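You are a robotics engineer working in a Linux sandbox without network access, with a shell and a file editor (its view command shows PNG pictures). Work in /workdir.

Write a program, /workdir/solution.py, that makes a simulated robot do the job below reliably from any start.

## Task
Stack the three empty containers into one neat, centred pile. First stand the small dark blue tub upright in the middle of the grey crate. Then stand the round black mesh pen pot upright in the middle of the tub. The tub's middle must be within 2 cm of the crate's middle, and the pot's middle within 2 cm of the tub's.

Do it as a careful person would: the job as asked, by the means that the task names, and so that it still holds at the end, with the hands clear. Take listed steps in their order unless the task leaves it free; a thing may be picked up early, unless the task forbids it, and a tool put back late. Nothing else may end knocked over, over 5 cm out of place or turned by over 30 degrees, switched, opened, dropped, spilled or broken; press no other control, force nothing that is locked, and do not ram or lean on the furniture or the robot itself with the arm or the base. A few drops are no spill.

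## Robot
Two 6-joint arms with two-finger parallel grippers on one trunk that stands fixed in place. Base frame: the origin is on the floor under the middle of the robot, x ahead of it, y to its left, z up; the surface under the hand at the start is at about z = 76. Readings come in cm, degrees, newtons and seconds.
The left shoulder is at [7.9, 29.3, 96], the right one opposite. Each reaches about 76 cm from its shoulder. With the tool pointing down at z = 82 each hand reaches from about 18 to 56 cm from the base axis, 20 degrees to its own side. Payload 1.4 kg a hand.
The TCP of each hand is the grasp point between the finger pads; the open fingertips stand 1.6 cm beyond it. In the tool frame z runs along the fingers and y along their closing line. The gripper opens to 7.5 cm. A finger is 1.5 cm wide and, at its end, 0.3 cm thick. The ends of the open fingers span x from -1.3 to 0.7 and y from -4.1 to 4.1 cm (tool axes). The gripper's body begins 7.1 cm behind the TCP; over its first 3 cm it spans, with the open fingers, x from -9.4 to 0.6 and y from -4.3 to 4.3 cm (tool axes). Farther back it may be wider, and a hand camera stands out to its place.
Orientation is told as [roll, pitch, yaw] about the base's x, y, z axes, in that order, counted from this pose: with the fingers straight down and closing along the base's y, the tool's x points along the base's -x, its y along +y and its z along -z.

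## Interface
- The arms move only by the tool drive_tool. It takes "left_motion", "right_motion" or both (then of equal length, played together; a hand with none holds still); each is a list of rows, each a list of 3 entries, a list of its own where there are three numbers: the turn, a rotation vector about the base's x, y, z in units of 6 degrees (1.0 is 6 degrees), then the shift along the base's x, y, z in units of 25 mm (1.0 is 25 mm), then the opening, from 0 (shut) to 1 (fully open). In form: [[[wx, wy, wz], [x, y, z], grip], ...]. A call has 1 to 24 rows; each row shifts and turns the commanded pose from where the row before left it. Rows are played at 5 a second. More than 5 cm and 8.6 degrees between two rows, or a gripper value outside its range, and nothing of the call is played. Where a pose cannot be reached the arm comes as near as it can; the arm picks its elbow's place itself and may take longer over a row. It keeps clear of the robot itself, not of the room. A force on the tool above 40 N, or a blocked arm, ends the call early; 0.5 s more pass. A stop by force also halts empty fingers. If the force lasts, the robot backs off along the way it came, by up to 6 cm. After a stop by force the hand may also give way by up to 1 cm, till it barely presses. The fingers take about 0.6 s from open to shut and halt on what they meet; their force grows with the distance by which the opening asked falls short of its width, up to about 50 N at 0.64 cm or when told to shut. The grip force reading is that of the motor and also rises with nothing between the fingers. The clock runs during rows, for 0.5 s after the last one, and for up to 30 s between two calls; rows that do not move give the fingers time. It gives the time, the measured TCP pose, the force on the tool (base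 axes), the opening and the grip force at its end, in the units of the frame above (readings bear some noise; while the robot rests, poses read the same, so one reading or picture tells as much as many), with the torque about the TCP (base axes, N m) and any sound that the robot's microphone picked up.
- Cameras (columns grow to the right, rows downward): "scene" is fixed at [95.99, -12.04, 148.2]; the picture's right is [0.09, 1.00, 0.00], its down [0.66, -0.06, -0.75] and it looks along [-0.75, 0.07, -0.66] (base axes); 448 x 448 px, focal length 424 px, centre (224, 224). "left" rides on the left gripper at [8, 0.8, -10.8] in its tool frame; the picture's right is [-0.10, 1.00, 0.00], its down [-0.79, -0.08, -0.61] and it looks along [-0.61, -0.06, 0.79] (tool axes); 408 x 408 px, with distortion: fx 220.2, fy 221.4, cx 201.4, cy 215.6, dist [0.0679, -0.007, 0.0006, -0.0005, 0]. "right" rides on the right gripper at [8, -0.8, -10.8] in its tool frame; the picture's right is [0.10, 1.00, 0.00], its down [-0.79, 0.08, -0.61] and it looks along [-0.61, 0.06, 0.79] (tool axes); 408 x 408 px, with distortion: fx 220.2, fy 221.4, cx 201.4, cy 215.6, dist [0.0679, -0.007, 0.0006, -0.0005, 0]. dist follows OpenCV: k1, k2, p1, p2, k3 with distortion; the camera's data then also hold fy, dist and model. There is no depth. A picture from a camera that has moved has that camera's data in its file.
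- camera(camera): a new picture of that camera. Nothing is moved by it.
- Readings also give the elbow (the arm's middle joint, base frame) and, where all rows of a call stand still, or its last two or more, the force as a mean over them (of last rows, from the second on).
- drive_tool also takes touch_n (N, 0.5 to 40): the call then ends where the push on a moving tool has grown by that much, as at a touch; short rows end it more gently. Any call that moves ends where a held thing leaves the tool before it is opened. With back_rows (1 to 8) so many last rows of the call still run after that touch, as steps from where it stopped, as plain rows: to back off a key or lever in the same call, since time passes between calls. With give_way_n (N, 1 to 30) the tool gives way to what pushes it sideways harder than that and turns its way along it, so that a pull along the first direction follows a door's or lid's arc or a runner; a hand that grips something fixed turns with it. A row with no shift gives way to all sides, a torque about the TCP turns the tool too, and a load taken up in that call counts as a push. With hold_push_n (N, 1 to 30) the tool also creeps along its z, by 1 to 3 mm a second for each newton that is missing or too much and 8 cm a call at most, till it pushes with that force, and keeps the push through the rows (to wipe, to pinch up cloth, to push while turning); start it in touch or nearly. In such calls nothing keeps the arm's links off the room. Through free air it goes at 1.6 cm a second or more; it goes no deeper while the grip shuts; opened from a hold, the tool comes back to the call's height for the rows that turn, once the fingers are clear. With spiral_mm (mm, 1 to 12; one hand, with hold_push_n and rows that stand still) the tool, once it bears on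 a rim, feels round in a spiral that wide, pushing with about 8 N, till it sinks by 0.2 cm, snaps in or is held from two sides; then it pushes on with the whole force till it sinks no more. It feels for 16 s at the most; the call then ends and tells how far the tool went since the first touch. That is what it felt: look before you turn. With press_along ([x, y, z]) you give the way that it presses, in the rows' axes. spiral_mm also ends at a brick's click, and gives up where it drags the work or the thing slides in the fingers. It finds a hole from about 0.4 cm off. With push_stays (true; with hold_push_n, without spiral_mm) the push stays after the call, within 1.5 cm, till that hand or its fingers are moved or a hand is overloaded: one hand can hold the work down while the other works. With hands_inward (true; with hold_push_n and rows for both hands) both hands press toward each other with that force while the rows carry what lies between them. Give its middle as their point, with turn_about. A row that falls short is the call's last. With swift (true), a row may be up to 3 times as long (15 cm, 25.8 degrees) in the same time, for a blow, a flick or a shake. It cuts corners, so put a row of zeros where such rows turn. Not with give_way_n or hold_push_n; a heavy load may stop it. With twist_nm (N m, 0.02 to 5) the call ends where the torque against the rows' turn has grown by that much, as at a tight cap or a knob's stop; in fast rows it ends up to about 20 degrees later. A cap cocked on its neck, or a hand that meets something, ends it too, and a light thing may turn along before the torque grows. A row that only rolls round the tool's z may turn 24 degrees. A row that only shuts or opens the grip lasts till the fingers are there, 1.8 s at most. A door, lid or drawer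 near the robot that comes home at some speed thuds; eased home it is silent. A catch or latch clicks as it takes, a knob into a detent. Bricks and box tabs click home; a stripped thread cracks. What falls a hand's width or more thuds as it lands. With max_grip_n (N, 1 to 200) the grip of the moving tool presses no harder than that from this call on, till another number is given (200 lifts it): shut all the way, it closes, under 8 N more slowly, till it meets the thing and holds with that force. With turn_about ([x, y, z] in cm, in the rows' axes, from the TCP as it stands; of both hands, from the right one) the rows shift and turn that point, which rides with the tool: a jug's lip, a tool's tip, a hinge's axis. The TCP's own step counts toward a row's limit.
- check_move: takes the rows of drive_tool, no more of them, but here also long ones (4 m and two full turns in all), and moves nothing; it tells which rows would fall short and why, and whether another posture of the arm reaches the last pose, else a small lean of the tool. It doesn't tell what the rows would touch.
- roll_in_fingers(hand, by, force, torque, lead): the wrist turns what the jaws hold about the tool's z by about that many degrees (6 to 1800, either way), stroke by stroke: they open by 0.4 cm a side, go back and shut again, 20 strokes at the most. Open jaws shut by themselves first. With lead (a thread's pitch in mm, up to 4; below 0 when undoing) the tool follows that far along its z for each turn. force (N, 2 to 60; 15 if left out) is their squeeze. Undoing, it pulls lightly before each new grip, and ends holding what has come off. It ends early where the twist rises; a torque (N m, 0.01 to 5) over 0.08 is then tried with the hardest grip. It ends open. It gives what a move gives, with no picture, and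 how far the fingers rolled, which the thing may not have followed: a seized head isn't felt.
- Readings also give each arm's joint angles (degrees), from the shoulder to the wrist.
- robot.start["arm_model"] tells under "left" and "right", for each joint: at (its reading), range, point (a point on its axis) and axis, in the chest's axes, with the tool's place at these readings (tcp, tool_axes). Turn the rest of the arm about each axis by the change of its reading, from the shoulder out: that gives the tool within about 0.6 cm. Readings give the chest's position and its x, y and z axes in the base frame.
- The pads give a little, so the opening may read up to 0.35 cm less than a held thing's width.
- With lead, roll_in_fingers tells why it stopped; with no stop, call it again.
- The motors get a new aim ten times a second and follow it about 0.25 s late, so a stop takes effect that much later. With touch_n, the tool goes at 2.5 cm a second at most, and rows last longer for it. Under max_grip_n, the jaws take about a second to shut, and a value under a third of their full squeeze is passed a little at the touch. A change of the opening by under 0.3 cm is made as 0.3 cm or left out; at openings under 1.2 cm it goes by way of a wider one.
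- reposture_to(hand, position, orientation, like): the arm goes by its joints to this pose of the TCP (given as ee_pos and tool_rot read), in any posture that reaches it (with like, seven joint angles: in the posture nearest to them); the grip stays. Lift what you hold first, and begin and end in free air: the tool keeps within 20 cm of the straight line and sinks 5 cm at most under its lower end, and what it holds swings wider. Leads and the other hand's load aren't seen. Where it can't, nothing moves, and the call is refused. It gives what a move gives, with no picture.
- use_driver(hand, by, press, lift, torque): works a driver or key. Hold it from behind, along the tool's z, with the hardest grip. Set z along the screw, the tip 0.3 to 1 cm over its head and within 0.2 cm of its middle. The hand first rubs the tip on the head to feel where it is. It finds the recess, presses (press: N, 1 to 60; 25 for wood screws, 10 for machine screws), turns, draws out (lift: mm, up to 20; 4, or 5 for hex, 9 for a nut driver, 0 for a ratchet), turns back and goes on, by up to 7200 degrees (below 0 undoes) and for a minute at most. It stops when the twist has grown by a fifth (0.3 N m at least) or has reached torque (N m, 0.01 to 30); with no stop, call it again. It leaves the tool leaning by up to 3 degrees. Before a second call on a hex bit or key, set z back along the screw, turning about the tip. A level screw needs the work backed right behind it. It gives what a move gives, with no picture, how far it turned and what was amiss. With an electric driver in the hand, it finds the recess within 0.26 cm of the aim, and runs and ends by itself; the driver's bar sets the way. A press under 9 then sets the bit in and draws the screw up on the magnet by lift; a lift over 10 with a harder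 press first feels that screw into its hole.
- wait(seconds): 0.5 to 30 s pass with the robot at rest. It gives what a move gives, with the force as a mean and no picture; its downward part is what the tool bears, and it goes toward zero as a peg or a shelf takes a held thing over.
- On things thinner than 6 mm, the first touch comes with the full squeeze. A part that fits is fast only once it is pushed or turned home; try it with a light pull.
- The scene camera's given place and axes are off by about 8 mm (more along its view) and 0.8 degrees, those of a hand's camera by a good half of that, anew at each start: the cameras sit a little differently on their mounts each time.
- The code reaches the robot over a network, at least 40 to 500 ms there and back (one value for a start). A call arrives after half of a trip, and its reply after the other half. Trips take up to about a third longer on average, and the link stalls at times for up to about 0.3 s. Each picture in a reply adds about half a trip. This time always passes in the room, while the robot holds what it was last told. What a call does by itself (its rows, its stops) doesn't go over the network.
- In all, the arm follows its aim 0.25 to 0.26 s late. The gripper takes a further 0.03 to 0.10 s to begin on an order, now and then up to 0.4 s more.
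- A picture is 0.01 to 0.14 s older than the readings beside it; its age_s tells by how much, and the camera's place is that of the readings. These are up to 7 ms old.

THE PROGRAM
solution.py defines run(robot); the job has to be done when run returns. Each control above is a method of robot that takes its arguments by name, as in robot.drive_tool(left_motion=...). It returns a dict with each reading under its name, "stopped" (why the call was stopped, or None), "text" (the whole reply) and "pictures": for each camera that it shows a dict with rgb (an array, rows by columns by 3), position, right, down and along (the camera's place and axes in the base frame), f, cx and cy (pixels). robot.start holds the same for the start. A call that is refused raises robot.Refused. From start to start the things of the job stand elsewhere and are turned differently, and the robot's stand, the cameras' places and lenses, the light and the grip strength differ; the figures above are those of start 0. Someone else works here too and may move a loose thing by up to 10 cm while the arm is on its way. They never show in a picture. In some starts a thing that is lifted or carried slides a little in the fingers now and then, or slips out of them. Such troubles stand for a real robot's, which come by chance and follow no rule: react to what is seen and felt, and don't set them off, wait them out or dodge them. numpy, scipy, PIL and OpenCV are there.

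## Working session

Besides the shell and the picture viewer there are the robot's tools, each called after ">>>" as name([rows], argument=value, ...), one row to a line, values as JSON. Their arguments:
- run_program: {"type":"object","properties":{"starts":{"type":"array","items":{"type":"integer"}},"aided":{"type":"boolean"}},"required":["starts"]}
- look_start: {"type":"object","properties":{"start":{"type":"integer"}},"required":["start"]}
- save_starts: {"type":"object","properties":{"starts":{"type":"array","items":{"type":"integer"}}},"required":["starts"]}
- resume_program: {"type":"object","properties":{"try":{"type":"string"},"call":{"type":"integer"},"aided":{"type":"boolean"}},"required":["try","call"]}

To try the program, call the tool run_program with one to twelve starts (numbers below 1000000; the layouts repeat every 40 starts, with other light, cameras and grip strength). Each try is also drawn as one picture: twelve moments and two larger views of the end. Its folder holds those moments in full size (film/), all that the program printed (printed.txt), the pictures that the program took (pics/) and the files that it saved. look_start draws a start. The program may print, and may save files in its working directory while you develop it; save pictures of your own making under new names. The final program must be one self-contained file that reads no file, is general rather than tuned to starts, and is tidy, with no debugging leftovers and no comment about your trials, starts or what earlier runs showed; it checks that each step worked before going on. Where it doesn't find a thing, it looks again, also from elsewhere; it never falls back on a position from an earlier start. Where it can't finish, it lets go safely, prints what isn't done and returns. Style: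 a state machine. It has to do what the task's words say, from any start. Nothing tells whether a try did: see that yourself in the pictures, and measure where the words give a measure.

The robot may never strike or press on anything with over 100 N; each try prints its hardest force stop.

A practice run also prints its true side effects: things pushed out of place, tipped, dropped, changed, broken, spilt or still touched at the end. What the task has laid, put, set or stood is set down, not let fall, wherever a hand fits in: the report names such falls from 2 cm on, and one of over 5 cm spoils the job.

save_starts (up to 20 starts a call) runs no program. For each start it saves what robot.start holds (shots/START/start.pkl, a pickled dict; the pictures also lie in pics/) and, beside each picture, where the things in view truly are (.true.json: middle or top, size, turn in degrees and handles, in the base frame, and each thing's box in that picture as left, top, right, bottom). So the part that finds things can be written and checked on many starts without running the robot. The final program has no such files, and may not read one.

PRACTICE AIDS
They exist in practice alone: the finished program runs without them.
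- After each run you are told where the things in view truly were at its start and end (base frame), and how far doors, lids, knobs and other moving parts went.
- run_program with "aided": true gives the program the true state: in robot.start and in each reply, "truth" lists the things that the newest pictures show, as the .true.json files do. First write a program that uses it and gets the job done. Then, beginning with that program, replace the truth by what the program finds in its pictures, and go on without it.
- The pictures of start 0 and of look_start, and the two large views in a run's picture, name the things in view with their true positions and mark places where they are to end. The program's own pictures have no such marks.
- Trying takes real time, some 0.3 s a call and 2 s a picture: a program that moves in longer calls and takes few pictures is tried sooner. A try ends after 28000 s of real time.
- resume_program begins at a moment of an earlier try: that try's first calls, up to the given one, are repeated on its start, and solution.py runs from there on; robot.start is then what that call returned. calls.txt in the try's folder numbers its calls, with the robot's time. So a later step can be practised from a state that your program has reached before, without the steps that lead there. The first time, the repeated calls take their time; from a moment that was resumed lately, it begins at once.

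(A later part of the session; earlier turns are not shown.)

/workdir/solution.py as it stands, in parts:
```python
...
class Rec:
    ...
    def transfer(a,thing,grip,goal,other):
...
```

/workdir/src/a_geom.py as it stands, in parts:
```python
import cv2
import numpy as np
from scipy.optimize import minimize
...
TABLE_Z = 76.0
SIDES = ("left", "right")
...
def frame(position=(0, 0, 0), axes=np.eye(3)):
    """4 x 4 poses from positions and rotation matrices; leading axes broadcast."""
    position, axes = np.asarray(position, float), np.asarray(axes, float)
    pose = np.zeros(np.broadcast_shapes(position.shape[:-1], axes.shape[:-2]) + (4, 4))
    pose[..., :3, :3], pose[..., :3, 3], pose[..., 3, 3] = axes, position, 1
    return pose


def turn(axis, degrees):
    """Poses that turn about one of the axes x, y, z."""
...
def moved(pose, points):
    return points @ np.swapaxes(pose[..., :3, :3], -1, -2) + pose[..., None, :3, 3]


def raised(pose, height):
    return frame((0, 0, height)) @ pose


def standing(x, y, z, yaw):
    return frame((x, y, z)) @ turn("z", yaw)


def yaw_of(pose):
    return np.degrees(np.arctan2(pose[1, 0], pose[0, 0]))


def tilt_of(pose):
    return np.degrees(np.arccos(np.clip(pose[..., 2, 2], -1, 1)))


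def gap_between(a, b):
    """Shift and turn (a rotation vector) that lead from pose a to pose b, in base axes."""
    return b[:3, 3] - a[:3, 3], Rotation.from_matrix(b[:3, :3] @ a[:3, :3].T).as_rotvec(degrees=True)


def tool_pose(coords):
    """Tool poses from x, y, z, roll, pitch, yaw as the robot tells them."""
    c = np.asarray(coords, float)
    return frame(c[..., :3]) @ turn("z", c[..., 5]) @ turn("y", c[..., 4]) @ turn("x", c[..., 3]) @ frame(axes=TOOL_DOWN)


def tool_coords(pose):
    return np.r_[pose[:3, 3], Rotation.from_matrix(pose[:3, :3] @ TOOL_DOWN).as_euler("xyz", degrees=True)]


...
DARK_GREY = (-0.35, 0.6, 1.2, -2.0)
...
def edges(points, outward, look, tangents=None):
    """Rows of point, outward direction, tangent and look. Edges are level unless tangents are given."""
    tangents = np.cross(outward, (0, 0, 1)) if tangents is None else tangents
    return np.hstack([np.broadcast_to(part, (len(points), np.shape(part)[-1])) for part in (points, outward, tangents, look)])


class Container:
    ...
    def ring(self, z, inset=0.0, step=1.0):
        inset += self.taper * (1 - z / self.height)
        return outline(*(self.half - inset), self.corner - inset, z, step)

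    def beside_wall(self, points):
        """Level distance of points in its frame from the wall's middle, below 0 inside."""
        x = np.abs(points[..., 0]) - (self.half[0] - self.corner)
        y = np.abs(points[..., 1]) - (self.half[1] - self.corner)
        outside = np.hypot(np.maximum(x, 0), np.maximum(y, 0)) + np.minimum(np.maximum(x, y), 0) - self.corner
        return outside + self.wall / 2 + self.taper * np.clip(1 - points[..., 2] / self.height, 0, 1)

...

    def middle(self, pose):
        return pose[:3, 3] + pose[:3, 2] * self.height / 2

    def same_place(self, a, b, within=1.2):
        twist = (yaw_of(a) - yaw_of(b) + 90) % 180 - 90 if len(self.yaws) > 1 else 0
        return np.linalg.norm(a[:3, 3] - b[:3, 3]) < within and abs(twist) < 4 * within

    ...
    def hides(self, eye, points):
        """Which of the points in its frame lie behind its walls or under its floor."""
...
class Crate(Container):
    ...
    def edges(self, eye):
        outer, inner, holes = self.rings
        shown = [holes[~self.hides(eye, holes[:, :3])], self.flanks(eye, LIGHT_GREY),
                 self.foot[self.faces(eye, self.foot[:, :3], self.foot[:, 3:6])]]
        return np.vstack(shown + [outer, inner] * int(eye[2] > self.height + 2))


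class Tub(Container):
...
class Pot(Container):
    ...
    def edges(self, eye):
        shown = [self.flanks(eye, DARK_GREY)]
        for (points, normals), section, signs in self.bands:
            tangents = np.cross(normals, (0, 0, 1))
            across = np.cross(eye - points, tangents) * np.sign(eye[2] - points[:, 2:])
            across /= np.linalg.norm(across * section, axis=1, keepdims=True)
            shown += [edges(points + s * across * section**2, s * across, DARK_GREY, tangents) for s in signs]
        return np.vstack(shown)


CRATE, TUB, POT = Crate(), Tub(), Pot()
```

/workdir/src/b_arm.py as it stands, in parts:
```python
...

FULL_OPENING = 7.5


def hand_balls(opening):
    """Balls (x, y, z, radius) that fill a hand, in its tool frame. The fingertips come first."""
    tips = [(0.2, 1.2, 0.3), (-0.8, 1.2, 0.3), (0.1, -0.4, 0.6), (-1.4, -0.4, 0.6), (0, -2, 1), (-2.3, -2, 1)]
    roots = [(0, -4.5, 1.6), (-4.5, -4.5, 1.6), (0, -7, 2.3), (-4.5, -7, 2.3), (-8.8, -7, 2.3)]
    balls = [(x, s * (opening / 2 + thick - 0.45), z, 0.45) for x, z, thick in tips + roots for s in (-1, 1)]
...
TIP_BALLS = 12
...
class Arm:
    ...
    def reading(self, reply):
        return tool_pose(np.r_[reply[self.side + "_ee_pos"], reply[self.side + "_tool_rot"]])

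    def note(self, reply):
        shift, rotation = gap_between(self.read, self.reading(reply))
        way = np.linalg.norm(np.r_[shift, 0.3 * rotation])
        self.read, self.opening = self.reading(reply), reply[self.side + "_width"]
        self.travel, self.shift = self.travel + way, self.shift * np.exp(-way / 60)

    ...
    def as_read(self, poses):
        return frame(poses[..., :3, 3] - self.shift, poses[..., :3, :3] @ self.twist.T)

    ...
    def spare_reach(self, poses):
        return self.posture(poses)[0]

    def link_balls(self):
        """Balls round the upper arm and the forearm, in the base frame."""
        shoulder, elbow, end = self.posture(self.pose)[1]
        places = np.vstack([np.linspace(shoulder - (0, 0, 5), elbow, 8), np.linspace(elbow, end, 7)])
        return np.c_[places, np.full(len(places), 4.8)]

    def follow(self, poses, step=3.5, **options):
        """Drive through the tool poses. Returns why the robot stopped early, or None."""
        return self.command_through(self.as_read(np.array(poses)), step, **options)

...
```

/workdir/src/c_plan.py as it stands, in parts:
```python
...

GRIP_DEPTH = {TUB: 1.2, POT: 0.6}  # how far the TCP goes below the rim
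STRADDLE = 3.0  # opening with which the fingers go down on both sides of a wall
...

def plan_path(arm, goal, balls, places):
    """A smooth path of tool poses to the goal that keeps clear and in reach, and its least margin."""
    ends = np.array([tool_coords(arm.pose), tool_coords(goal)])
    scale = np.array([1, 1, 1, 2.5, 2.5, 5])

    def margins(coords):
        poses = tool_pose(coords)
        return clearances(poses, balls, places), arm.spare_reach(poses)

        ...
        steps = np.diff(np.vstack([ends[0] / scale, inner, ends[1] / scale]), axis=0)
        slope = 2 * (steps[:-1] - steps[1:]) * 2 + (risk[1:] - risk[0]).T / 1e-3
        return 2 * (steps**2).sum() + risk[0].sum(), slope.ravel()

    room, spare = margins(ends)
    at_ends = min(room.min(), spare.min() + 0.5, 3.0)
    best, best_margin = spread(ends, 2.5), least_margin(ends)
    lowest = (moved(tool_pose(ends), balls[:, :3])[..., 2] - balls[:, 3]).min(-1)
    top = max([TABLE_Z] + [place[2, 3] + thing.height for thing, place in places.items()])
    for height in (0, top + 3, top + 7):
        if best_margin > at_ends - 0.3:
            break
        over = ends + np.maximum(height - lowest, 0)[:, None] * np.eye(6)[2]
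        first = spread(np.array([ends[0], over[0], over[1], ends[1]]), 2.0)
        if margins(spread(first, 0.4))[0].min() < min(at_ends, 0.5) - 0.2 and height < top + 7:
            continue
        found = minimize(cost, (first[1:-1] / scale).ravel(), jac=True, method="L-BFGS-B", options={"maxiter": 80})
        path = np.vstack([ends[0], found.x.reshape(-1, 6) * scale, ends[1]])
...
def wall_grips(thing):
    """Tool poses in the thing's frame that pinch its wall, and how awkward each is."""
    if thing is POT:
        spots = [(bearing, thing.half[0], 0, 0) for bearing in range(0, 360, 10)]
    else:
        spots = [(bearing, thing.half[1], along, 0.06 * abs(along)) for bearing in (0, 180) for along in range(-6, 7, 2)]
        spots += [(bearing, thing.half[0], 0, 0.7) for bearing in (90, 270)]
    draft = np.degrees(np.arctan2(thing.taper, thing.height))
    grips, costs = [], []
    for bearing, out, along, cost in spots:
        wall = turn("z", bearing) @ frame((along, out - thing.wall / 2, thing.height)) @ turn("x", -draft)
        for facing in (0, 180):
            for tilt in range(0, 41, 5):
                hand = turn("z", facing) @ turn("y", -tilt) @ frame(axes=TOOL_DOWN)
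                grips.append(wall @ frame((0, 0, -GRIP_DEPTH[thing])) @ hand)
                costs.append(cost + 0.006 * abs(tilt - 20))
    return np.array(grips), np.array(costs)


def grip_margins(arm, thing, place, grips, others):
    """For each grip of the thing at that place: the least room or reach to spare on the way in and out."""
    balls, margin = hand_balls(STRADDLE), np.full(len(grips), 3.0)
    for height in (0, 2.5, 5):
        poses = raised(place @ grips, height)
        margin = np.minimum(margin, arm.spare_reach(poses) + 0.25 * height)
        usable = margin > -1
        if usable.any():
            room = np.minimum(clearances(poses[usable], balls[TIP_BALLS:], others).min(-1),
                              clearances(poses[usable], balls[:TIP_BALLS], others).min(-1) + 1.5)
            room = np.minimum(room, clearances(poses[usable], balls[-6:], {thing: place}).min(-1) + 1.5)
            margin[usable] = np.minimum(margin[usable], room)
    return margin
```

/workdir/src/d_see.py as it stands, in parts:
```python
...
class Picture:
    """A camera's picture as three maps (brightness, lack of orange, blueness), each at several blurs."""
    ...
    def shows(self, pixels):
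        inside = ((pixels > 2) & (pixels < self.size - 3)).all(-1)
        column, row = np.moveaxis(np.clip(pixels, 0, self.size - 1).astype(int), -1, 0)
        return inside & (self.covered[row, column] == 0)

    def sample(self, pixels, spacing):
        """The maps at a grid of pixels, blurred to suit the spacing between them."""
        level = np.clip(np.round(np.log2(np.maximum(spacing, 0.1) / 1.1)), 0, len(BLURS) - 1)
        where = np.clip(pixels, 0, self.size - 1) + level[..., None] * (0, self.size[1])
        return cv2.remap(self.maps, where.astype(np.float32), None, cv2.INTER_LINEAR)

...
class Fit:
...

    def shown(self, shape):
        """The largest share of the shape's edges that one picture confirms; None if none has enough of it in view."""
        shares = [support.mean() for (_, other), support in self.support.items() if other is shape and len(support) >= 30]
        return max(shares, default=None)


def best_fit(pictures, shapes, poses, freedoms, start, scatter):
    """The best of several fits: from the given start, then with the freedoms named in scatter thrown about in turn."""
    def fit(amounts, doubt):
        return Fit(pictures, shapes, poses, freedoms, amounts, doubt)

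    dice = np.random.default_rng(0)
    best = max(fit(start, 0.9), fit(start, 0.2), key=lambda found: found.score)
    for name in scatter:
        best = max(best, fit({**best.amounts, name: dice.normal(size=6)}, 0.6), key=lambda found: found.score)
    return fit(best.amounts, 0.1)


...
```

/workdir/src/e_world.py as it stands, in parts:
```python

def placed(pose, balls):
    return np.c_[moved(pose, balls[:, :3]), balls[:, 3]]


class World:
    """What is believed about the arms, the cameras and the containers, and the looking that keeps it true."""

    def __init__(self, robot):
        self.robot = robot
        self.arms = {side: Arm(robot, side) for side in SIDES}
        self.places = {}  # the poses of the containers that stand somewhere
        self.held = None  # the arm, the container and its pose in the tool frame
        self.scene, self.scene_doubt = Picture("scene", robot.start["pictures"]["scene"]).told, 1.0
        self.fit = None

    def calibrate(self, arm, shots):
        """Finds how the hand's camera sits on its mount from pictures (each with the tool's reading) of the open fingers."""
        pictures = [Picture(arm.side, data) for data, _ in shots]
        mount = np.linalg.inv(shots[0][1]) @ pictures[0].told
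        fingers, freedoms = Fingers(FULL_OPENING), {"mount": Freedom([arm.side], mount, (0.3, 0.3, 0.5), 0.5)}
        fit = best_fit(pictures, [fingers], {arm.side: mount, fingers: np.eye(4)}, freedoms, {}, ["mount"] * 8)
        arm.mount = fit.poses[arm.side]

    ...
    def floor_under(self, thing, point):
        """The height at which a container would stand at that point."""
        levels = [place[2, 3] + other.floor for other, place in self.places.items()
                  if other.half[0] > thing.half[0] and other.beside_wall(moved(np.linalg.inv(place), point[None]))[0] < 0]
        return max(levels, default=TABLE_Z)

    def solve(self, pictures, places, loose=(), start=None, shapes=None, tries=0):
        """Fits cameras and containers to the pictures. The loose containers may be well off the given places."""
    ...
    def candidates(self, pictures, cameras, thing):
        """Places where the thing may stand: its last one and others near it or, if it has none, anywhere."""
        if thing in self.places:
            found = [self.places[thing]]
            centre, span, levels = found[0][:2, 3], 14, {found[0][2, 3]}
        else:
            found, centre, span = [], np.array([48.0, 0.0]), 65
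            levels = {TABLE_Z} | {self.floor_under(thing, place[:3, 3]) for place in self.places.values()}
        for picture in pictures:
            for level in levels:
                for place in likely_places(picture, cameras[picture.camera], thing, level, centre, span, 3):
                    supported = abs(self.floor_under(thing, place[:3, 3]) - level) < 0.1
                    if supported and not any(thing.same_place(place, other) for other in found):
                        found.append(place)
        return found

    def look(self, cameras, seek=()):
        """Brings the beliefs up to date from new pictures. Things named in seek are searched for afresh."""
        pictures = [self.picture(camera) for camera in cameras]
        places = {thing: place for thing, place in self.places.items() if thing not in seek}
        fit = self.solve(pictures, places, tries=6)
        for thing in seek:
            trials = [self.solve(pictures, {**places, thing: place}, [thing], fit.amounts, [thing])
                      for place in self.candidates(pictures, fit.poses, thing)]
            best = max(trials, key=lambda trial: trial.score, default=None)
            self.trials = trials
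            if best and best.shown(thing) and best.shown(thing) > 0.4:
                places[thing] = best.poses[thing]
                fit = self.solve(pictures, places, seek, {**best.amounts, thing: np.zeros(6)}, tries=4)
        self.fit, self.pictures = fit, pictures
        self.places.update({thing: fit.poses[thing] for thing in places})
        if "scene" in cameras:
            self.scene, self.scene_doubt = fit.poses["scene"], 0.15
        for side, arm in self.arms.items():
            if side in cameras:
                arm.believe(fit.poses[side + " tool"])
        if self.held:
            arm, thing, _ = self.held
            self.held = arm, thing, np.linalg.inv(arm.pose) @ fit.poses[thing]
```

```bash
cd /workdir && export OMP_NUM_THREADS=1 OPENBLAS_NUM_THREADS=1 && python - <<'EOF'
s=open('src/a_geom.py').read()
s=s.replace('''            shown += [edges(points + s * across * section**2, s * across, DARK_GREY, tangents) for s in signs]
''','''            for sign in signs:
                # The near rim's lower outline lies against dark mesh and hardly shows.
                clear = (sign > 0) & (len(signs) > 1) <= ((across * normals).sum(1) * across[:, 2] > 0)
                shown.append(edges(points + sign * across * section**2, sign * across, DARK_GREY, tangents)[clear])
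''') if False else s
s=s.replace('''def raised(pose''','''def placed(pose, balls):
    return np.c_[moved(pose, balls[:, :3]), balls[:, 3]]


def raised(pose''')
s=s.replace('''    def middle(self, pose):
''','''    def surrounds(self, pose, point):
        return self.beside_wall(moved(np.linalg.inv(pose), point[None]))[0] < 0

    def middle(self, pose):
''')
open('src/a_geom.py','w').write(s)

s=open('src/b_arm.py').read()
old=s[s.index('    def follow('):]
s=s.replace(old,'''    def follow(self, poses, step=3.5):
        """Drives through the tool poses, at most step cm a row."""
        self.command_through(self.as_read(np.array(poses)), step)

    def nudge(self, goal, step=1.0, **options):
        """Adds what lies between the tool and a nearby goal to the command, and so keeps what makes up for the sag."""
        shift, rotation = gap_between(self.pose, goal)
        axes = Rotation.from_rotvec(rotation, degrees=True).as_matrix() @ self.command[:3, :3]
        self.command_through([frame(self.command[:3, 3] + shift, axes)], step, **options)

    def is_at(self, goal, within):
        shift, rotation = gap_between(self.pose, goal)
        return np.linalg.norm(shift) < within and np.linalg.norm(rotation) < 5 * within

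    def settle(self, goal, within=0.3):
        """Takes up what the soft joints leave between the tool and a nearby goal in free air."""
        for _ in range(3):
            if not self.is_at(goal, within):
                self.nudge(goal)

    def command_through(self, commands, step, **options):
        rows = []
        for command in commands:
            shift, rotation = gap_between(self.command, command)
            count = int(max(1, np.ceil(np.linalg.norm(shift) / step), np.ceil(np.linalg.norm(rotation) / 7)))
            rows += [[(rotation / count / 6).tolist(), (shift / count / 2.5).tolist(), self.grip]] * count
            self.command = command
        for first in range(0, len(rows), 24):
            self.play(rows[first:first + 24], **options)

    def set_opening(self, opening):
        if self.grip != opening / FULL_OPENING:
            self.grip = opening / FULL_OPENING
            self.play([[[0, 0, 0], [0, 0, 0], self.grip]] * 3)

    def pinches_wall(self):
        return self.grip == 0 and 0.1 < self.opening < 0.9

    def play(self, rows, **options):
        try:
            reply = self.robot.drive_tool(**{self.side + "_motion": rows}, **options)
        except self.robot.Refused as refusal:
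            self.command = self.read
            raise Trouble(f"the {self.side} arm refused a move: {refusal}") from refusal
        self.note(reply)
        if reply["stopped"]:
            self.command = self.read
            raise Trouble(f"the {self.side} arm stopped: {reply['stopped']}")
''')
s=s.replace('''FULL_OPENING = 7.5

''','''FULL_OPENING = 7.5


class Trouble(Exception):
    """A step did not go as it should."""

''')
open('src/b_arm.py','w').write(s)

s=open('src/e_world.py').read()
s=s[s.index('class World'):]
s='\n\n'+s
s=s.replace('''        self.fit = None
''','''        self.pictures, self.fit = [], None  # those of the last look
''')
s=s.replace("other.beside_wall(moved(np.linalg.inv(place), point[None]))[0] < 0]","other.surrounds(place, point)]")
old=s[s.index('    def look('):s.index('        self.fit, self.pictures = fit')]
s=s.replace(old,'''    def look(self, cameras, seek=()):
        """Brings the beliefs up to date from new pictures. Searches afresh for the things in seek; gives those it missed."""
        pictures = [self.picture(camera) for camera in cameras]
        places = {thing: place for thing, place in self.places.items() if thing not in seek}
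        fit = self.solve(pictures, places, tries=6)
        for thing in seek:
            trials = [self.solve(pictures, {**places, thing: place}, [thing], fit.amounts, [thing])
                      for place in self.candidates(pictures, fit.poses, thing)]
            if thing in self.places:
                trials[0].score += 5
            best = max(trials, key=lambda trial: trial.score, default=None)
            if best and best.shows(thing):
                places[thing] = best.poses[thing]
                fit = self.solve(pictures, places, seek, {**best.amounts, thing: np.zeros(6)}, tries=4)
''')
s+='''        return [thing for thing in seek if thing not in places]
'''
s=s.replace("thing, level, centre, span, 3):","thing, level, centre, span, 3 + 2 * (thing is CRATE)):")
s+='''
    def obstacles(self, arm, leave_out=None):
        """A function that tells how far points are from all that this arm must not touch."""
        other = next(candidate for candidate in self.arms.values() if candidate is not arm)
        balls = np.vstack([other.link_balls()[9::3], placed(other.pose, np.array([(-2, 0, -5, 8), (0, 0, -14, 10)]))])
        walls = [(thing, np.linalg.inv(place)) for thing, place in self.places.items() if thing is not leave_out]
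        all_known = len(self.places) + bool(self.held) == len(STACK)
        ground = TABLE_Z - 1.5 if all_known else TABLE_Z + CRATE.height

        def distances(points):
            stand = np.maximum(points[..., 0] - 13, points[..., 2] - 93)
            room = np.minimum(points[..., 2] - ground, stand)
            for thing, back in walls:
                room = np.minimum(room, thing.distance(moved(back, points)))
            for ball in balls:
                room = np.minimum(room, np.linalg.norm(points - ball[:3], axis=-1) - ball[3])
            return room

        return distances

    def bare_table(self, thing, place):
        """Whether the last pictures show bare wood wherever they show the table under the thing at that place."""
        points = moved(place, np.vstack([thing.ring(0, inset)[0] for inset in (-1, 1)]))
        for picture in self.pictures:
            camera = self.fit.poses[picture.camera]
            pixels = picture.pixels(camera, points)
            shown = picture.shows(pixels)
            for other, other_place in self.places.items():
                back = np.linalg.inv(other_place)
                shown &= ~other.hides(moved(back, camera[None, :3, 3])[0], moved(back, points))
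            if shown.sum() >= 15:
                brightness, paleness, _ = picture.sample(pixels[None, shown], np.ones(1))[0].T
                if np.mean(paleness < -0.15 * brightness) > 0.8:
                    return True
        return False
'''
open('src/e_world.py','w').write(s)

s=open('src/d_see.py').read()
old=s[s.index('    def shown(self'):s.index('def best_fit')]
s=s.replace(old,'''    def shows(self, shape):
        """Whether some picture has enough of the shape in view and confirms enough of its edges."""
        return any(other is shape and len(support) >= 25 and support.mean() > 0.47 for (_, other), support in self.support.items())


''')
open('src/d_see.py','w').write(s)
s=open('src/a_geom.py').read()
s=s.replace("CRATE, TUB, POT = Crate(), Tub(), Pot()","STACK = CRATE, TUB, POT = Crate(), Tub(), Pot()")
open('src/a_geom.py','w').write(s)

s=open('src/c_plan.py').read()
old=s[s.index('GRIP_DEPTH'):s.index('def plan_path')]
s=s.replace(old,'''GRIP_DEPTH = {TUB: 1.2, POT: 0.7}  # how far the TCP goes below the rim
STRADDLE = 3.6  # opening with which the fingers go down on both sides of a wall
LET_GO = 2.2  # opening with which they leave it


def clearances(poses, balls, obstacles):
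    """The room that each ball has at each tool pose."""
    return obstacles(moved(poses, balls[:, :3])) - balls[:, 3]


''')
s=s.replace("def plan_path(arm, goal, balls, places):","def plan_path(arm, goal, balls, obstacles):").replace("clearances(poses, balls, places), arm","clearances(poses, balls, obstacles), arm")
s=s.replace("    top = max([TABLE_Z] + [place[2, 3] + thing.height for thing, place in places.items()])\n","    top = TABLE_Z + CRATE.height\n")
s=s.replace("range(0, 360, 10)]","range(0, 360, 15)]").replace("range(0, 41, 5)","range(0, 46, 5)")
s=s[:s.index('def grip_margins')]+'''def working_margins(arm, poses, opening, obstacles):
    """For tool poses at a wall: the least room or reach to spare, there and on the way up from there."""
    balls, margins = hand_balls(opening), np.full(len(poses), 3.0)
    allowance = 0.8 * (np.arange(len(balls)) < TIP_BALLS)
    for height in (0, 2.5, 5):
        margins = np.minimum(margins, arm.spare_reach(raised(poses, height)) + 0.25 * height)
        usable = margins > 0
        room = (clearances(raised(poses[usable], height), balls, obstacles) + allowance).min(-1)
        margins[usable] = np.minimum(margins[usable], room)
    return margins


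Transfer = namedtuple("Transfer", "merit margin arm thing grip base spot")


def plan_transfer(world, thing, base, spots):
    """The best arm, grip and spot to carry the thing to. Spots are (pose, cost), in the frame of a base container if given."""
    grips, costs = wall_grips(thing)
    camera_room = clearances(grips, hand_balls(STRADDLE)[-6:], thing.distance).min(-1) + 1
    options = []
    for arm in world.arms.values():
        obstacles, picks = world.obstacles(arm, thing), world.places[thing] @ grips
        at_pick = np.minimum(working_margins(arm, picks, STRADDLE, obstacles), camera_room)
        usable = np.nonzero(at_pick >= min(at_pick.max(), 0.3))[0]
        for spot, cost in spots:
            drops = world.places.get(base, np.eye(4)) @ spot @ grips[usable]
            margins = np.minimum(at_pick[usable], working_margins(arm, drops, LET_GO, obstacles))
            swing = np.linalg.norm(drops[:, :3, :3] - picks[usable, :3, :3], axis=(1, 2))
            merits = np.minimum(margins, 2.2) + 0.2 * margins - costs[usable] - cost - 0.1 * swing
            best = merits.argmax()
            options.append(Transfer(merits[best], margins[best], arm, thing, grips[usable[best]], base, spot))
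    return max(options, key=lambda option: option.merit, default=None)


def table_spots(world, thing, home):
    """Bare spots on the table near the thing's home, clear of the other containers and no nearer to the robot than they."""
    rims = {other: moved(place, other.balls[:, :3]) for other, place in {**world.places, thing: home}.items()}
    nearest = min(rim[:, 0].min() for rim in rims.values())
    spots = []
    for x, y in itertools.product((-5, -2.5, 0, 2.5), (-6, -3, 0, 3, 6)):
        spot, points = frame((x, y, 0)) @ home, rims[thing] + (x, y, 0)
        room = min(other.beside_wall(moved(np.linalg.inv(place), points)).min()
                   for other, place in world.places.items() if other is not thing)
        if room > 3 and points[:, 0].min() >= nearest and world.bare_table(thing, spot):
            spots.append((spot, 0.03 * np.hypot(x, y)))
    return spots


def release_pose(arm, thing, hold, rest, obstacles):
    """The tool pose that stands the held thing at rest. It turns or leans a little where the hand needs the room."""
    yaws, yaw_cost = (np.arange(-60, 61, 5), 0.004) if thing is POT else (np.arange(-15, 16, 3), 0.1)
    yaws, leans = (grid.ravel() for grid in np.meshgrid(yaws, np.arange(-24, 25, 2)))
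    poses = rest @ turn("z", yaws) @ np.linalg.inv(hold) @ turn("y", leans)
    margins = working_margins(arm, poses, LET_GO, obstacles)
    return poses[(np.minimum(margins, 1.6) - yaw_cost * abs(yaws) - 0.07 * abs(leans)).argmax()]


def lookout(arm, point):
    """A tool pose high above the table from which the hand's camera has the point in view."""
    offset = point[:2] - arm.base[:2]
    distance, yaw = np.linalg.norm(offset), np.degrees(np.arctan2(offset[1], offset[0]))
    poses = tool_pose([[*(arm.base[:2] + radius / distance * offset), 106, 0, -18, yaw]
                       for radius in np.linspace(max(distance - 7, 22), 22, 30)])
    return poses[np.argmax(arm.spare_reach(poses) > 2)]


def parking(arm):
    return tool_pose([28, 1.07 * arm.base[1], 107, 0, -18, 0])
'''
open('src/c_plan.py','w').write(s)
s=open('src/a_geom.py').read()
s=s.replace("import cv2\n","import itertools\nfrom collections import namedtuple\n\nimport cv2\n",1)
open('src/a_geom.py','w').write(s)
EOF
cat > src/f_job.py <<'EOF'


# ------------------------------------------------------------------ the job

NEAT = 1.0  # a container farther off its base's middle is set again
GOOD_ENOUGH = 1.6  # the same once it has been set again twice, or has something standing in it
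MOST_TROUBLES = 12
MOST_GRIPS = 12
SEARCH_POINTS = [(48, 12), (48, -12), (45, 45), (45, -45), (68, 25), (68, -25), (30, 65), (30, -65)]


class Stacking:
    """The state machine. Each state is a method that returns the next state, or None at the end."""

    def __init__(self, robot):
        self.robot, self.world = robot, World(robot)
        self.transfer = None
        self.homes = {}  # where each container last stood on the table
        self.settings = {TUB: 0, POT: 0}
        self.search_points = iter(SEARCH_POINTS * 2)
        self.troubles = self.grips = self.plans = 0

    def run(self):
        state = self.survey
        while state:
            try:
                state = state()
            except Trouble as trouble:
                print(f"{state.__name__}: {trouble}")
                self.troubles += 1
                state = self.recover if self.troubles <= MOST_TROUBLES else self.give_up

    # ---- helpers

    def path_to(self, arm, goal):
        balls = hand_balls(arm.opening)
        if self.world.held and self.world.held[0] is arm:
            _, thing, hold = self.world.held
            balls = np.vstack([balls, placed(hold, thing.balls)])
        obstacles = self.world.obstacles(arm)
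        path, margin = plan_path(arm, goal, balls, obstacles)
        if margin < min(0.2, clearances(arm.pose, balls, obstacles).min() - 0.3):
            raise Trouble(f"no clear way for the {arm.side} arm")
        return path

    def go(self, arm, goal):
        if not arm.is_at(goal, 2):
            arm.follow(self.path_to(arm, goal))

    def park(self, arms):
        for arm in arms:
            self.go(arm, parking(arm))

    def others(self, arm):
        return [other for other in self.world.arms.values() if other is not arm]

    def look(self, arms, seek=()):
        """Looks with the scene camera and these hands; a thing that is sought and missed is no longer known."""
        missed = self.world.look(["scene"] + [arm.side for arm in arms], seek)
        for thing in missed:
            self.world.places.pop(thing, None)
        return not missed

    def offset(self, thing):
        """How far the thing's middle is from the middle of its base; infinite if it does not stand in it."""
        base = STACK[STACK.index(thing) - 1]
        x, y, z = self.world.places[thing][:3, 3] - self.world.places[base][:3, 3]
        return np.hypot(x, y) if abs(z - base.floor) < 0.1 else np.inf

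    def rise_clear(self, arm, thing):
        """Draws the open fingers straight up until they are above the thing's rim."""
        rim = self.world.places[thing][2, 3] + thing.height
        above = raised(arm.pose, max(rim + 4.8 - arm.pose[2, 3], 0))
        for _ in range(3):
            if arm.pose[2, 3] < above[2, 3] - 1:
                arm.nudge(above)

    def resting_pose(self):
        return self.world.places.get(self.transfer.base, np.eye(4)) @ self.transfer.spot

    def hover_pose(self, height):
        """The release pose, raised until the held thing's lowest point is that high above its floor."""
        arm, thing, hold = self.world.held
        rest = self.resting_pose()
        pose = release_pose(arm, thing, hold, rest, self.world.obstacles(arm))
        return raised(pose, height + rest[2, 3] - moved(pose @ hold, thing.balls[:, :3])[:, 2].min())

    def look_at_load(self, seek=()):
        arm, thing, _ = self.world.held
        missed = self.world.look(["scene", arm.side], seek)
        if not (arm.pinches_wall() and self.world.fit.shows(thing)):
            raise Trouble(f"the {thing.name} is not in the fingers")
        if missed:
            raise Trouble(f"the {missed[0].name} is not to be seen")

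    # ---- states

    def survey(self):
        """Raises both hands out of the way, learns how their cameras sit and finds the containers."""
        arms = self.world.arms.values()
        for arm in arms:
            self.go(arm, parking(arm))
            arm.set_opening(FULL_OPENING)
            self.world.calibrate(arm)
        self.look(arms, STACK)
        return self.decide

    def search(self):
        """Looks for the missing containers from another place."""
        point = next(self.search_points, None)
        if point is None:
            return self.give_up
        arm = self.world.arms["left" if point[1] > 0 else "right"]
        self.park(self.others(arm))
        self.go(arm, lookout(arm, np.array(point)))
        arm.set_opening(FULL_OPENING)
        self.look([arm], [thing for thing in STACK if thing not in self.world.places])
        return self.decide

    def decide(self):
        """Picks the next thing to move, the place for it, the arm and the grip."""
        world, places = self.world, self.world.places
        if len(places) < len(STACK):
            return self.search
        self.homes.update({thing: place for thing, place in places.items() if place[2, 3] < TABLE_Z + 0.1})
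        thing = self.next_thing()
        if thing is None:
            return self.finish
        self.plans += 1
        if self.grips >= MOST_GRIPS or self.plans > 3 * MOST_GRIPS:
            return self.give_up
        if thing is TUB and places[POT][2, 3] > TABLE_Z + 0.1:
            self.transfer = plan_transfer(world, POT, None, table_spots(world, POT, self.homes[POT]) if POT in self.homes else [])
        else:
            self.transfer = self.plan_stacking(thing)
        if self.transfer is None or self.transfer.margin < 0.3:
            raise Trouble(f"no grip is within reach for the next move")
        return self.approach

    def next_thing(self):
        for thing in (TUB, POT):
            loaded = thing is TUB and self.offset(POT) < np.inf
            if self.offset(thing) > (GOOD_ENOUGH if loaded or self.settings[thing] > 2 else NEAT):
                return thing
        return None

    def plan_stacking(self, thing):
        """The transfer onto its base or, where that is too tight, first to a spot from which it is not."""
        world, base = self.world, STACK[STACK.index(thing) - 1]
        yaws = {yaw: 0 for yaw in range(0, 360, 15)} if thing is POT else {0: 0, 90: 0.4, 180: 0, 270: 0.4}
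        spots = [(standing(0, 0, base.floor, yaw), cost) for yaw, cost in yaws.items()]
        best = plan_transfer(world, thing, base, spots)
        place = world.places[thing]
        if best.margin < 1.4 and place[2, 3] < TABLE_Z + 0.1 and self.grips < MOST_GRIPS // 2:
            to_beat = best.margin + 0.4
            for spot, cost in table_spots(world, thing, place):
                first = plan_transfer(world, thing, None, [(spot, 0)])
                world.places[thing] = spot
                margin = min(first.margin, plan_transfer(world, thing, base, spots).margin, 2.5) - cost
                world.places[thing] = place
                if margin > to_beat:
                    best, to_beat = first, margin
        return best

    def approach(self):
        """Brings the open fingers over the wall, and starts over if the thing is no longer where it was."""
        arm, thing, grip = self.transfer.arm, self.transfer.thing, self.transfer.grip
        planned = self.world.places[thing]
        self.park(self.others(arm))
        arm.set_opening(STRADDLE)
        self.go(arm, raised(planned @ grip, 6.5))
        for _ in range(4):
            before = self.world.places[thing]
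            if not (self.look([arm], [thing]) and thing.same_place(planned, self.world.places[thing], 1.5)):
                return self.decide
            above = raised(self.world.places[thing] @ grip, 4.6)
            if thing.same_place(before, self.world.places[thing], 0.6) and arm.is_at(above, 0.6):
                return self.grasp
            arm.settle(above)
        raise Trouble(f"the hand does not come to rest over the {thing.name}")

    def grasp(self):
        """Goes down astride the wall and pinches it."""
        arm, thing, grip = self.transfer.arm, self.transfer.thing, self.transfer.grip
        self.grips += 1
        planned = self.world.places[thing]
        arm.nudge(planned @ grip, touch_n=15 + 3 * self.troubles)
        if not (self.look([arm], [thing]) and thing.same_place(planned, self.world.places[thing])):
            raise Trouble(f"the {thing.name} is not between the fingers")
        arm.settle(self.world.places[thing] @ grip, 0.35)
        arm.set_opening(0)
        if not arm.pinches_wall():
            raise Trouble(f"the fingers missed the {thing.name}")
        self.world.held = arm, thing, np.linalg.inv(grip)
        del self.world.places[thing]
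        return self.lift

    def lift(self):
        self.transfer.arm.nudge(raised(self.transfer.arm.pose, 3.5))
        self.look_at_load()
        return self.carry

    def carry(self):
        """Carries the thing to just above the rim that it goes down into, looks, and goes on to near the floor."""
        arm, thing, hold = self.world.held
        base = self.transfer.base
        path = self.path_to(arm, self.hover_pose(3))
        if base:
            lowest = moved(path @ hold, thing.balls[:, :3])[..., 2].min(-1)
            high = np.nonzero(lowest > self.world.places[base][2, 3] + base.height + 1.5)[0]
            if len(high):
                arm.follow(path[:high[-1] + 1], step=3)
                self.look_at_load([base])
                path = self.path_to(arm, self.hover_pose(3))
        arm.follow(path, step=2)
        self.look_at_load()
        return self.align

    def align(self):
        """Centres the thing just above its floor, by what the cameras show."""
        arm = self.transfer.arm
        for _ in range(4):
            arm.settle(self.hover_pose(1.3), 0.25)
            self.look_at_load()
            if arm.is_at(self.hover_pose(1.3), 0.5):
                return self.set_down
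        if not arm.is_at(self.hover_pose(1.3), 1.2):
            raise Trouble("the hand does not come to rest over the place")
        return self.set_down

    def set_down(self):
        """Lowers the thing onto its floor, pressing no more than the joints' lag calls for, and lets go."""
        world = self.world
        arm, thing, hold = world.held
        rest = self.resting_pose()
        level = (rest @ np.linalg.inv(hold))[2, 3]
        allowed = arm.pose[2, 3] - level + 1.0
        while arm.pose[2, 3] > level + 0.1 and allowed > 0.1:
            drop = min(arm.pose[2, 3] - level + 0.1, allowed)
            arm.nudge(raised(arm.pose, -drop), step=0.5)
            allowed -= drop
        self.settings[thing] += self.transfer.base is not None
        self.let_go(rest[2, 3])
        return self.inspect

    def let_go(self, floor):
        arm, thing, hold = self.world.held
        place = arm.pose @ hold
        self.world.held, self.world.places[thing] = None, standing(*place[:2, 3], floor, yaw_of(place))
        arm.set_opening(LET_GO)
        self.rise_clear(arm, thing)

    def inspect(self):
        """Looks from above at where the thing has come to stand."""
        arm, thing = self.transfer.arm, self.transfer.thing
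        if self.transfer.base is None:
            self.look([arm], [thing])
        else:
            self.go(arm, lookout(arm, self.world.places[CRATE][:3, 3]))
            arm.set_opening(FULL_OPENING)
            self.look([arm], STACK[:STACK.index(thing) + 1])
        return self.decide

    def finish(self):
        """Takes the hands away and checks the pile once more."""
        self.park(self.world.arms.values())
        self.world.look(["scene", *SIDES], STACK)
        if self.next_thing():
            return self.decide
        print(f"Done: the tub is {self.offset(TUB):.1f} cm off the crate's middle, the pot {self.offset(POT):.1f} cm off the tub's.")
        return None

    def recover(self):
        """Goes on carrying what is still held; else draws back and looks where things are."""
        world = self.world
        if self.transfer is None:
            return self.survey
        arm, thing = self.transfer.arm, self.transfer.thing
        if world.held and arm.pinches_wall():
            return self.lift
        if world.held:
            place = arm.pose @ world.held[2]
            self.let_go(world.floor_under(thing, place[:3, 3]))
        elif arm.grip == 0:
            arm.set_opening(LET_GO)
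        if thing in world.places:
            self.rise_clear(arm, thing)
        self.go(arm, lookout(arm, arm.pose[:3, 3]))
        arm.set_opening(FULL_OPENING)
        self.look([arm], [thing])
        return self.decide

    def give_up(self):
        print("Not done.")
        return None


def run(robot):
    Stacking(robot).run()
EOF
python - <<'EOF'
s=open('/workdir/src/e_world.py').read()
old=s[s.index('    def calibrate('):s.index('        fingers, freedoms = Fingers')]
s=s.replace(old,'''    def calibrate(self, arm):
        """Finds how the hand's camera sits on its mount, from the open fingers in its first picture and a new one."""
        replies = self.robot.start, self.robot.camera(camera=arm.side)
        pictures = [Picture(arm.side, reply["pictures"][arm.side]) for reply in replies]
        mount = np.linalg.inv(arm.reading(self.robot.start)) @ pictures[0].told
''')
open('/workdir/src/e_world.py','w').write(s)
EOF
cat > dev/t_debug.py <<'EOF'


# ---- development harness: logs what the program above does
import pickle, time, builtins, traceback
_OUT = None
def print(*a):
    builtins.print(*a, file=_OUT, flush=True)
    if not str(a[0]).startswith(' '): builtins.print(*a)
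_NM = {'hand-out crate': CRATE, 'small plastic tub': TUB, 'pen pot': POT}
def _r(v): return np.round(v, 1).tolist()
class _Rec:
    def __init__(s, r): s.r = r; s.start = r.start; s.log = [('start', {}, r.start)]; s.Refused = r.Refused; s.truth = {}; s.tag = ''; s.t = 0
    def __getattr__(s, n):
        def f(**k):
            o = getattr(s.r, n)(**k); s.log.append((n, dict(k, tag=s.tag), o)); s.t = o.get('t', s.t)
            if n == 'camera': s.truth.update({_NM[t['name']]: t for t in o.get('truth', []) if 'centre' in t and t['name'] in _NM})
            if n == 'drive_tool':
                sd = 'left' if 'left_motion' in k else 'right'
                print(f"    #{len(s.log)-1} {sd[0]} n{len(k[sd+'_motion'])} {_r(o[sd+'_ee_pos'])} {_r(o[sd+'_tool_rot'])} F{_r(o[sd+'_contact_force'])} w{o[sd+'_width']} t{o['t']}", o['stopped'] or '', *[f'{q}: {o[q]}' for q in o if 'reach' in q or 'sound' in q])
            return o
        return f
def _draw(rgb, pic, fit):
    im = cv2.resize((255*(rgb/255.)**.6).astype('u1'), None, fx=1.5, fy=1.5, interpolation=cv2.INTER_CUBIC)
    for (p, sh), rows in fit.rows.items():
        if p is pic and len(rows):
            for a, b in zip(pic.pixels(fit.poses[pic.camera], moved(fit.poses[sh], rows[:, :3])), fit.support[pic, sh]):
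                cv2.circle(im, tuple(np.clip((a+.5)*6-2, -9999, 9999).astype(int).tolist()), 5, (0, 255, 0) if b > .5 else (255, 255, 0) if b > .25 else (255, 0, 0), -1, cv2.LINE_AA, 2)
    return im[..., ::-1]
_run = run
def run(robot):
    global _OUT, plan_path
    _OUT = open('dbg.txt', 'w'); R = _Rec(robot); n = [0]; T0 = time.process_time()
    look = World.look
    def look2(w, cams, seek=()):
        R.truth = {}; t0 = time.process_time(); missed = look(w, cams, seek); f = w.fit; n[0] += 1
        e = {t: t.middle(f.poses[t]) for t in STACK if t in f.poses}
        s = ' '.join(f"{t.name[0]}{_r(v)}" + (f"e{_r(v-R.truth[t]['centre'])}" if t in R.truth else '') + (f"tilt{tilt_of(f.poses[t]):.0f}/{R.truth.get(t,{}).get('tilt')}" if w.held and w.held[1] is t else '') for t, v in e.items())
        a = w.arms[cams[-1]]
        print(f"  look{n[0]} {[t.name[0] for t in seek]} miss{[t.name[0] for t in missed]} {s} h{_r(a.shift)}{_r(Rotation.from_matrix(a.twist).as_rotvec(degrees=True))}",
              ' '.join(f'{p.camera[0]}{sh.name[0]}{v.mean():.2f}/{len(v)}' for (p, sh), v in f.support.items()), f'{time.process_time()-t0:.1f}s',
              f'hold{_r(np.concatenate(gap_between(np.eye(4), w.held[2] @ J[0].transfer.grip)))}' if w.held else '')
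        for p, (_, _, o) in zip(w.pictures, R.log[-len(cams):]): cv2.imwrite(f'look{n[0]:02d}_{R.tag}_{p.camera}.jpg', _draw(o['pictures'][p.camera]['rgb'], p, f))
        return missed
    World.look = look2
    pp = plan_path
    def pp2(*a):
        t0 = time.process_time(); p, m = pp(*a); print(f'   path n{len(p)} margin {m:.2f} to {_r(tool_coords(a[1]))} {time.process_time()-t0:.1f}s'); return p, m
    plan_path = pp2
    J = [None]; saved = {}
    for name in [k for k, v in vars(Stacking).items() if k in 'survey search decide approach grasp lift carry align set_down inspect finish recover give_up'.split()]:
        def wrap(fn, name=name):
            def g(self):
                J[0] = self; R.tag = name; print(f' == {name} t{R.t} cpu{time.process_time()-T0:.0f}'); nxt = fn(self)
                if name == 'decide' and nxt == self.approach:
                    t = self.transfer; print(f"   plan {t.arm.side} {t.thing.name}->{t.base and t.base.name} margin {t.margin:.2f} {_r(tool_coords(self.world.places[t.thing] @ t.grip))} {_r(tool_coords(self.resting_pose() @ t.grip))}")
                return nxt
            g.__name__ = name; return g
        saved[name] = getattr(Stacking, name); setattr(Stacking, name, wrap(saved[name]))
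    try: _run(R)
    except Exception: print(traceback.format_exc()); raise
    finally:
        pickle.dump(R.log, open('log.pkl', 'wb')); World.look = look; plan_path = pp
        for k, v in saved.items(): setattr(Stacking, k, v)
EOF
cat src/*.py dev/t_debug.py > solution.py && python -c "import solution" && df -h . | tail -1
```

```text
/dev/vda        252G  2.3G   79G   3% /
```

>>> run_program(starts=[12], aided=true)

```text
start 12: the program ran to its end; ended at 167 s after 81 calls; force stops 0; side effects: none; picture: runs/008_start12/film.png
truly, at the start (base frame, cm): small plastic tub middle [44.0, 24.0, 80.5], turned 0.0 degrees; crate top [47.0, -7.0, 77.2], turned -90.0 degrees; pen pot middle [38.0, -37.0, 80.9], turned -90.0 degrees; small plastic tub top [44.0, 24.0, 76.3], turned 0.0 degrees; hand-out crate middle [47.0, -7.0, 84.5], turned -90.0 degrees; wet wipe pack middle [33.4, 73.8, 78.5], turned -40.0 degrees; travel wipe sachet middle [35.3, 78.8, 81.5], turned -78.0 degrees; wet wipe pack middle [50.2, 75.9, 83.6], turned -7.0 degrees; wet wipe pack middle [41.4, 80.9, 78.5], turned -37.0 degrees; packing card middle [50.0, -46.0, 76.0], turned -86.0 degrees
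truly, at the end (base frame, cm): small plastic tub middle [47.6, -7.3, 81.7], turned 0.0 degrees; crate top [47.0, -7.0, 77.2], turned -90.0 degrees; pen pot middle [48.1, -6.8, 82.4], turned -87.0 degrees; packing card middle [50.0, -46.0, 76.0], turned -86.0 degrees; hand-out crate middle [47.0, -7.0, 84.5], turned -90.0 degrees
truly, parts that move: kitchen scale tare button slides from 0 (shut) to 2 (open) mm: -0 at the start, -0 to -0 on the way, -0 at the end
Done: the tub is 0.7 cm off the crate's middle, the pot 0.7 cm off the tub's.
```

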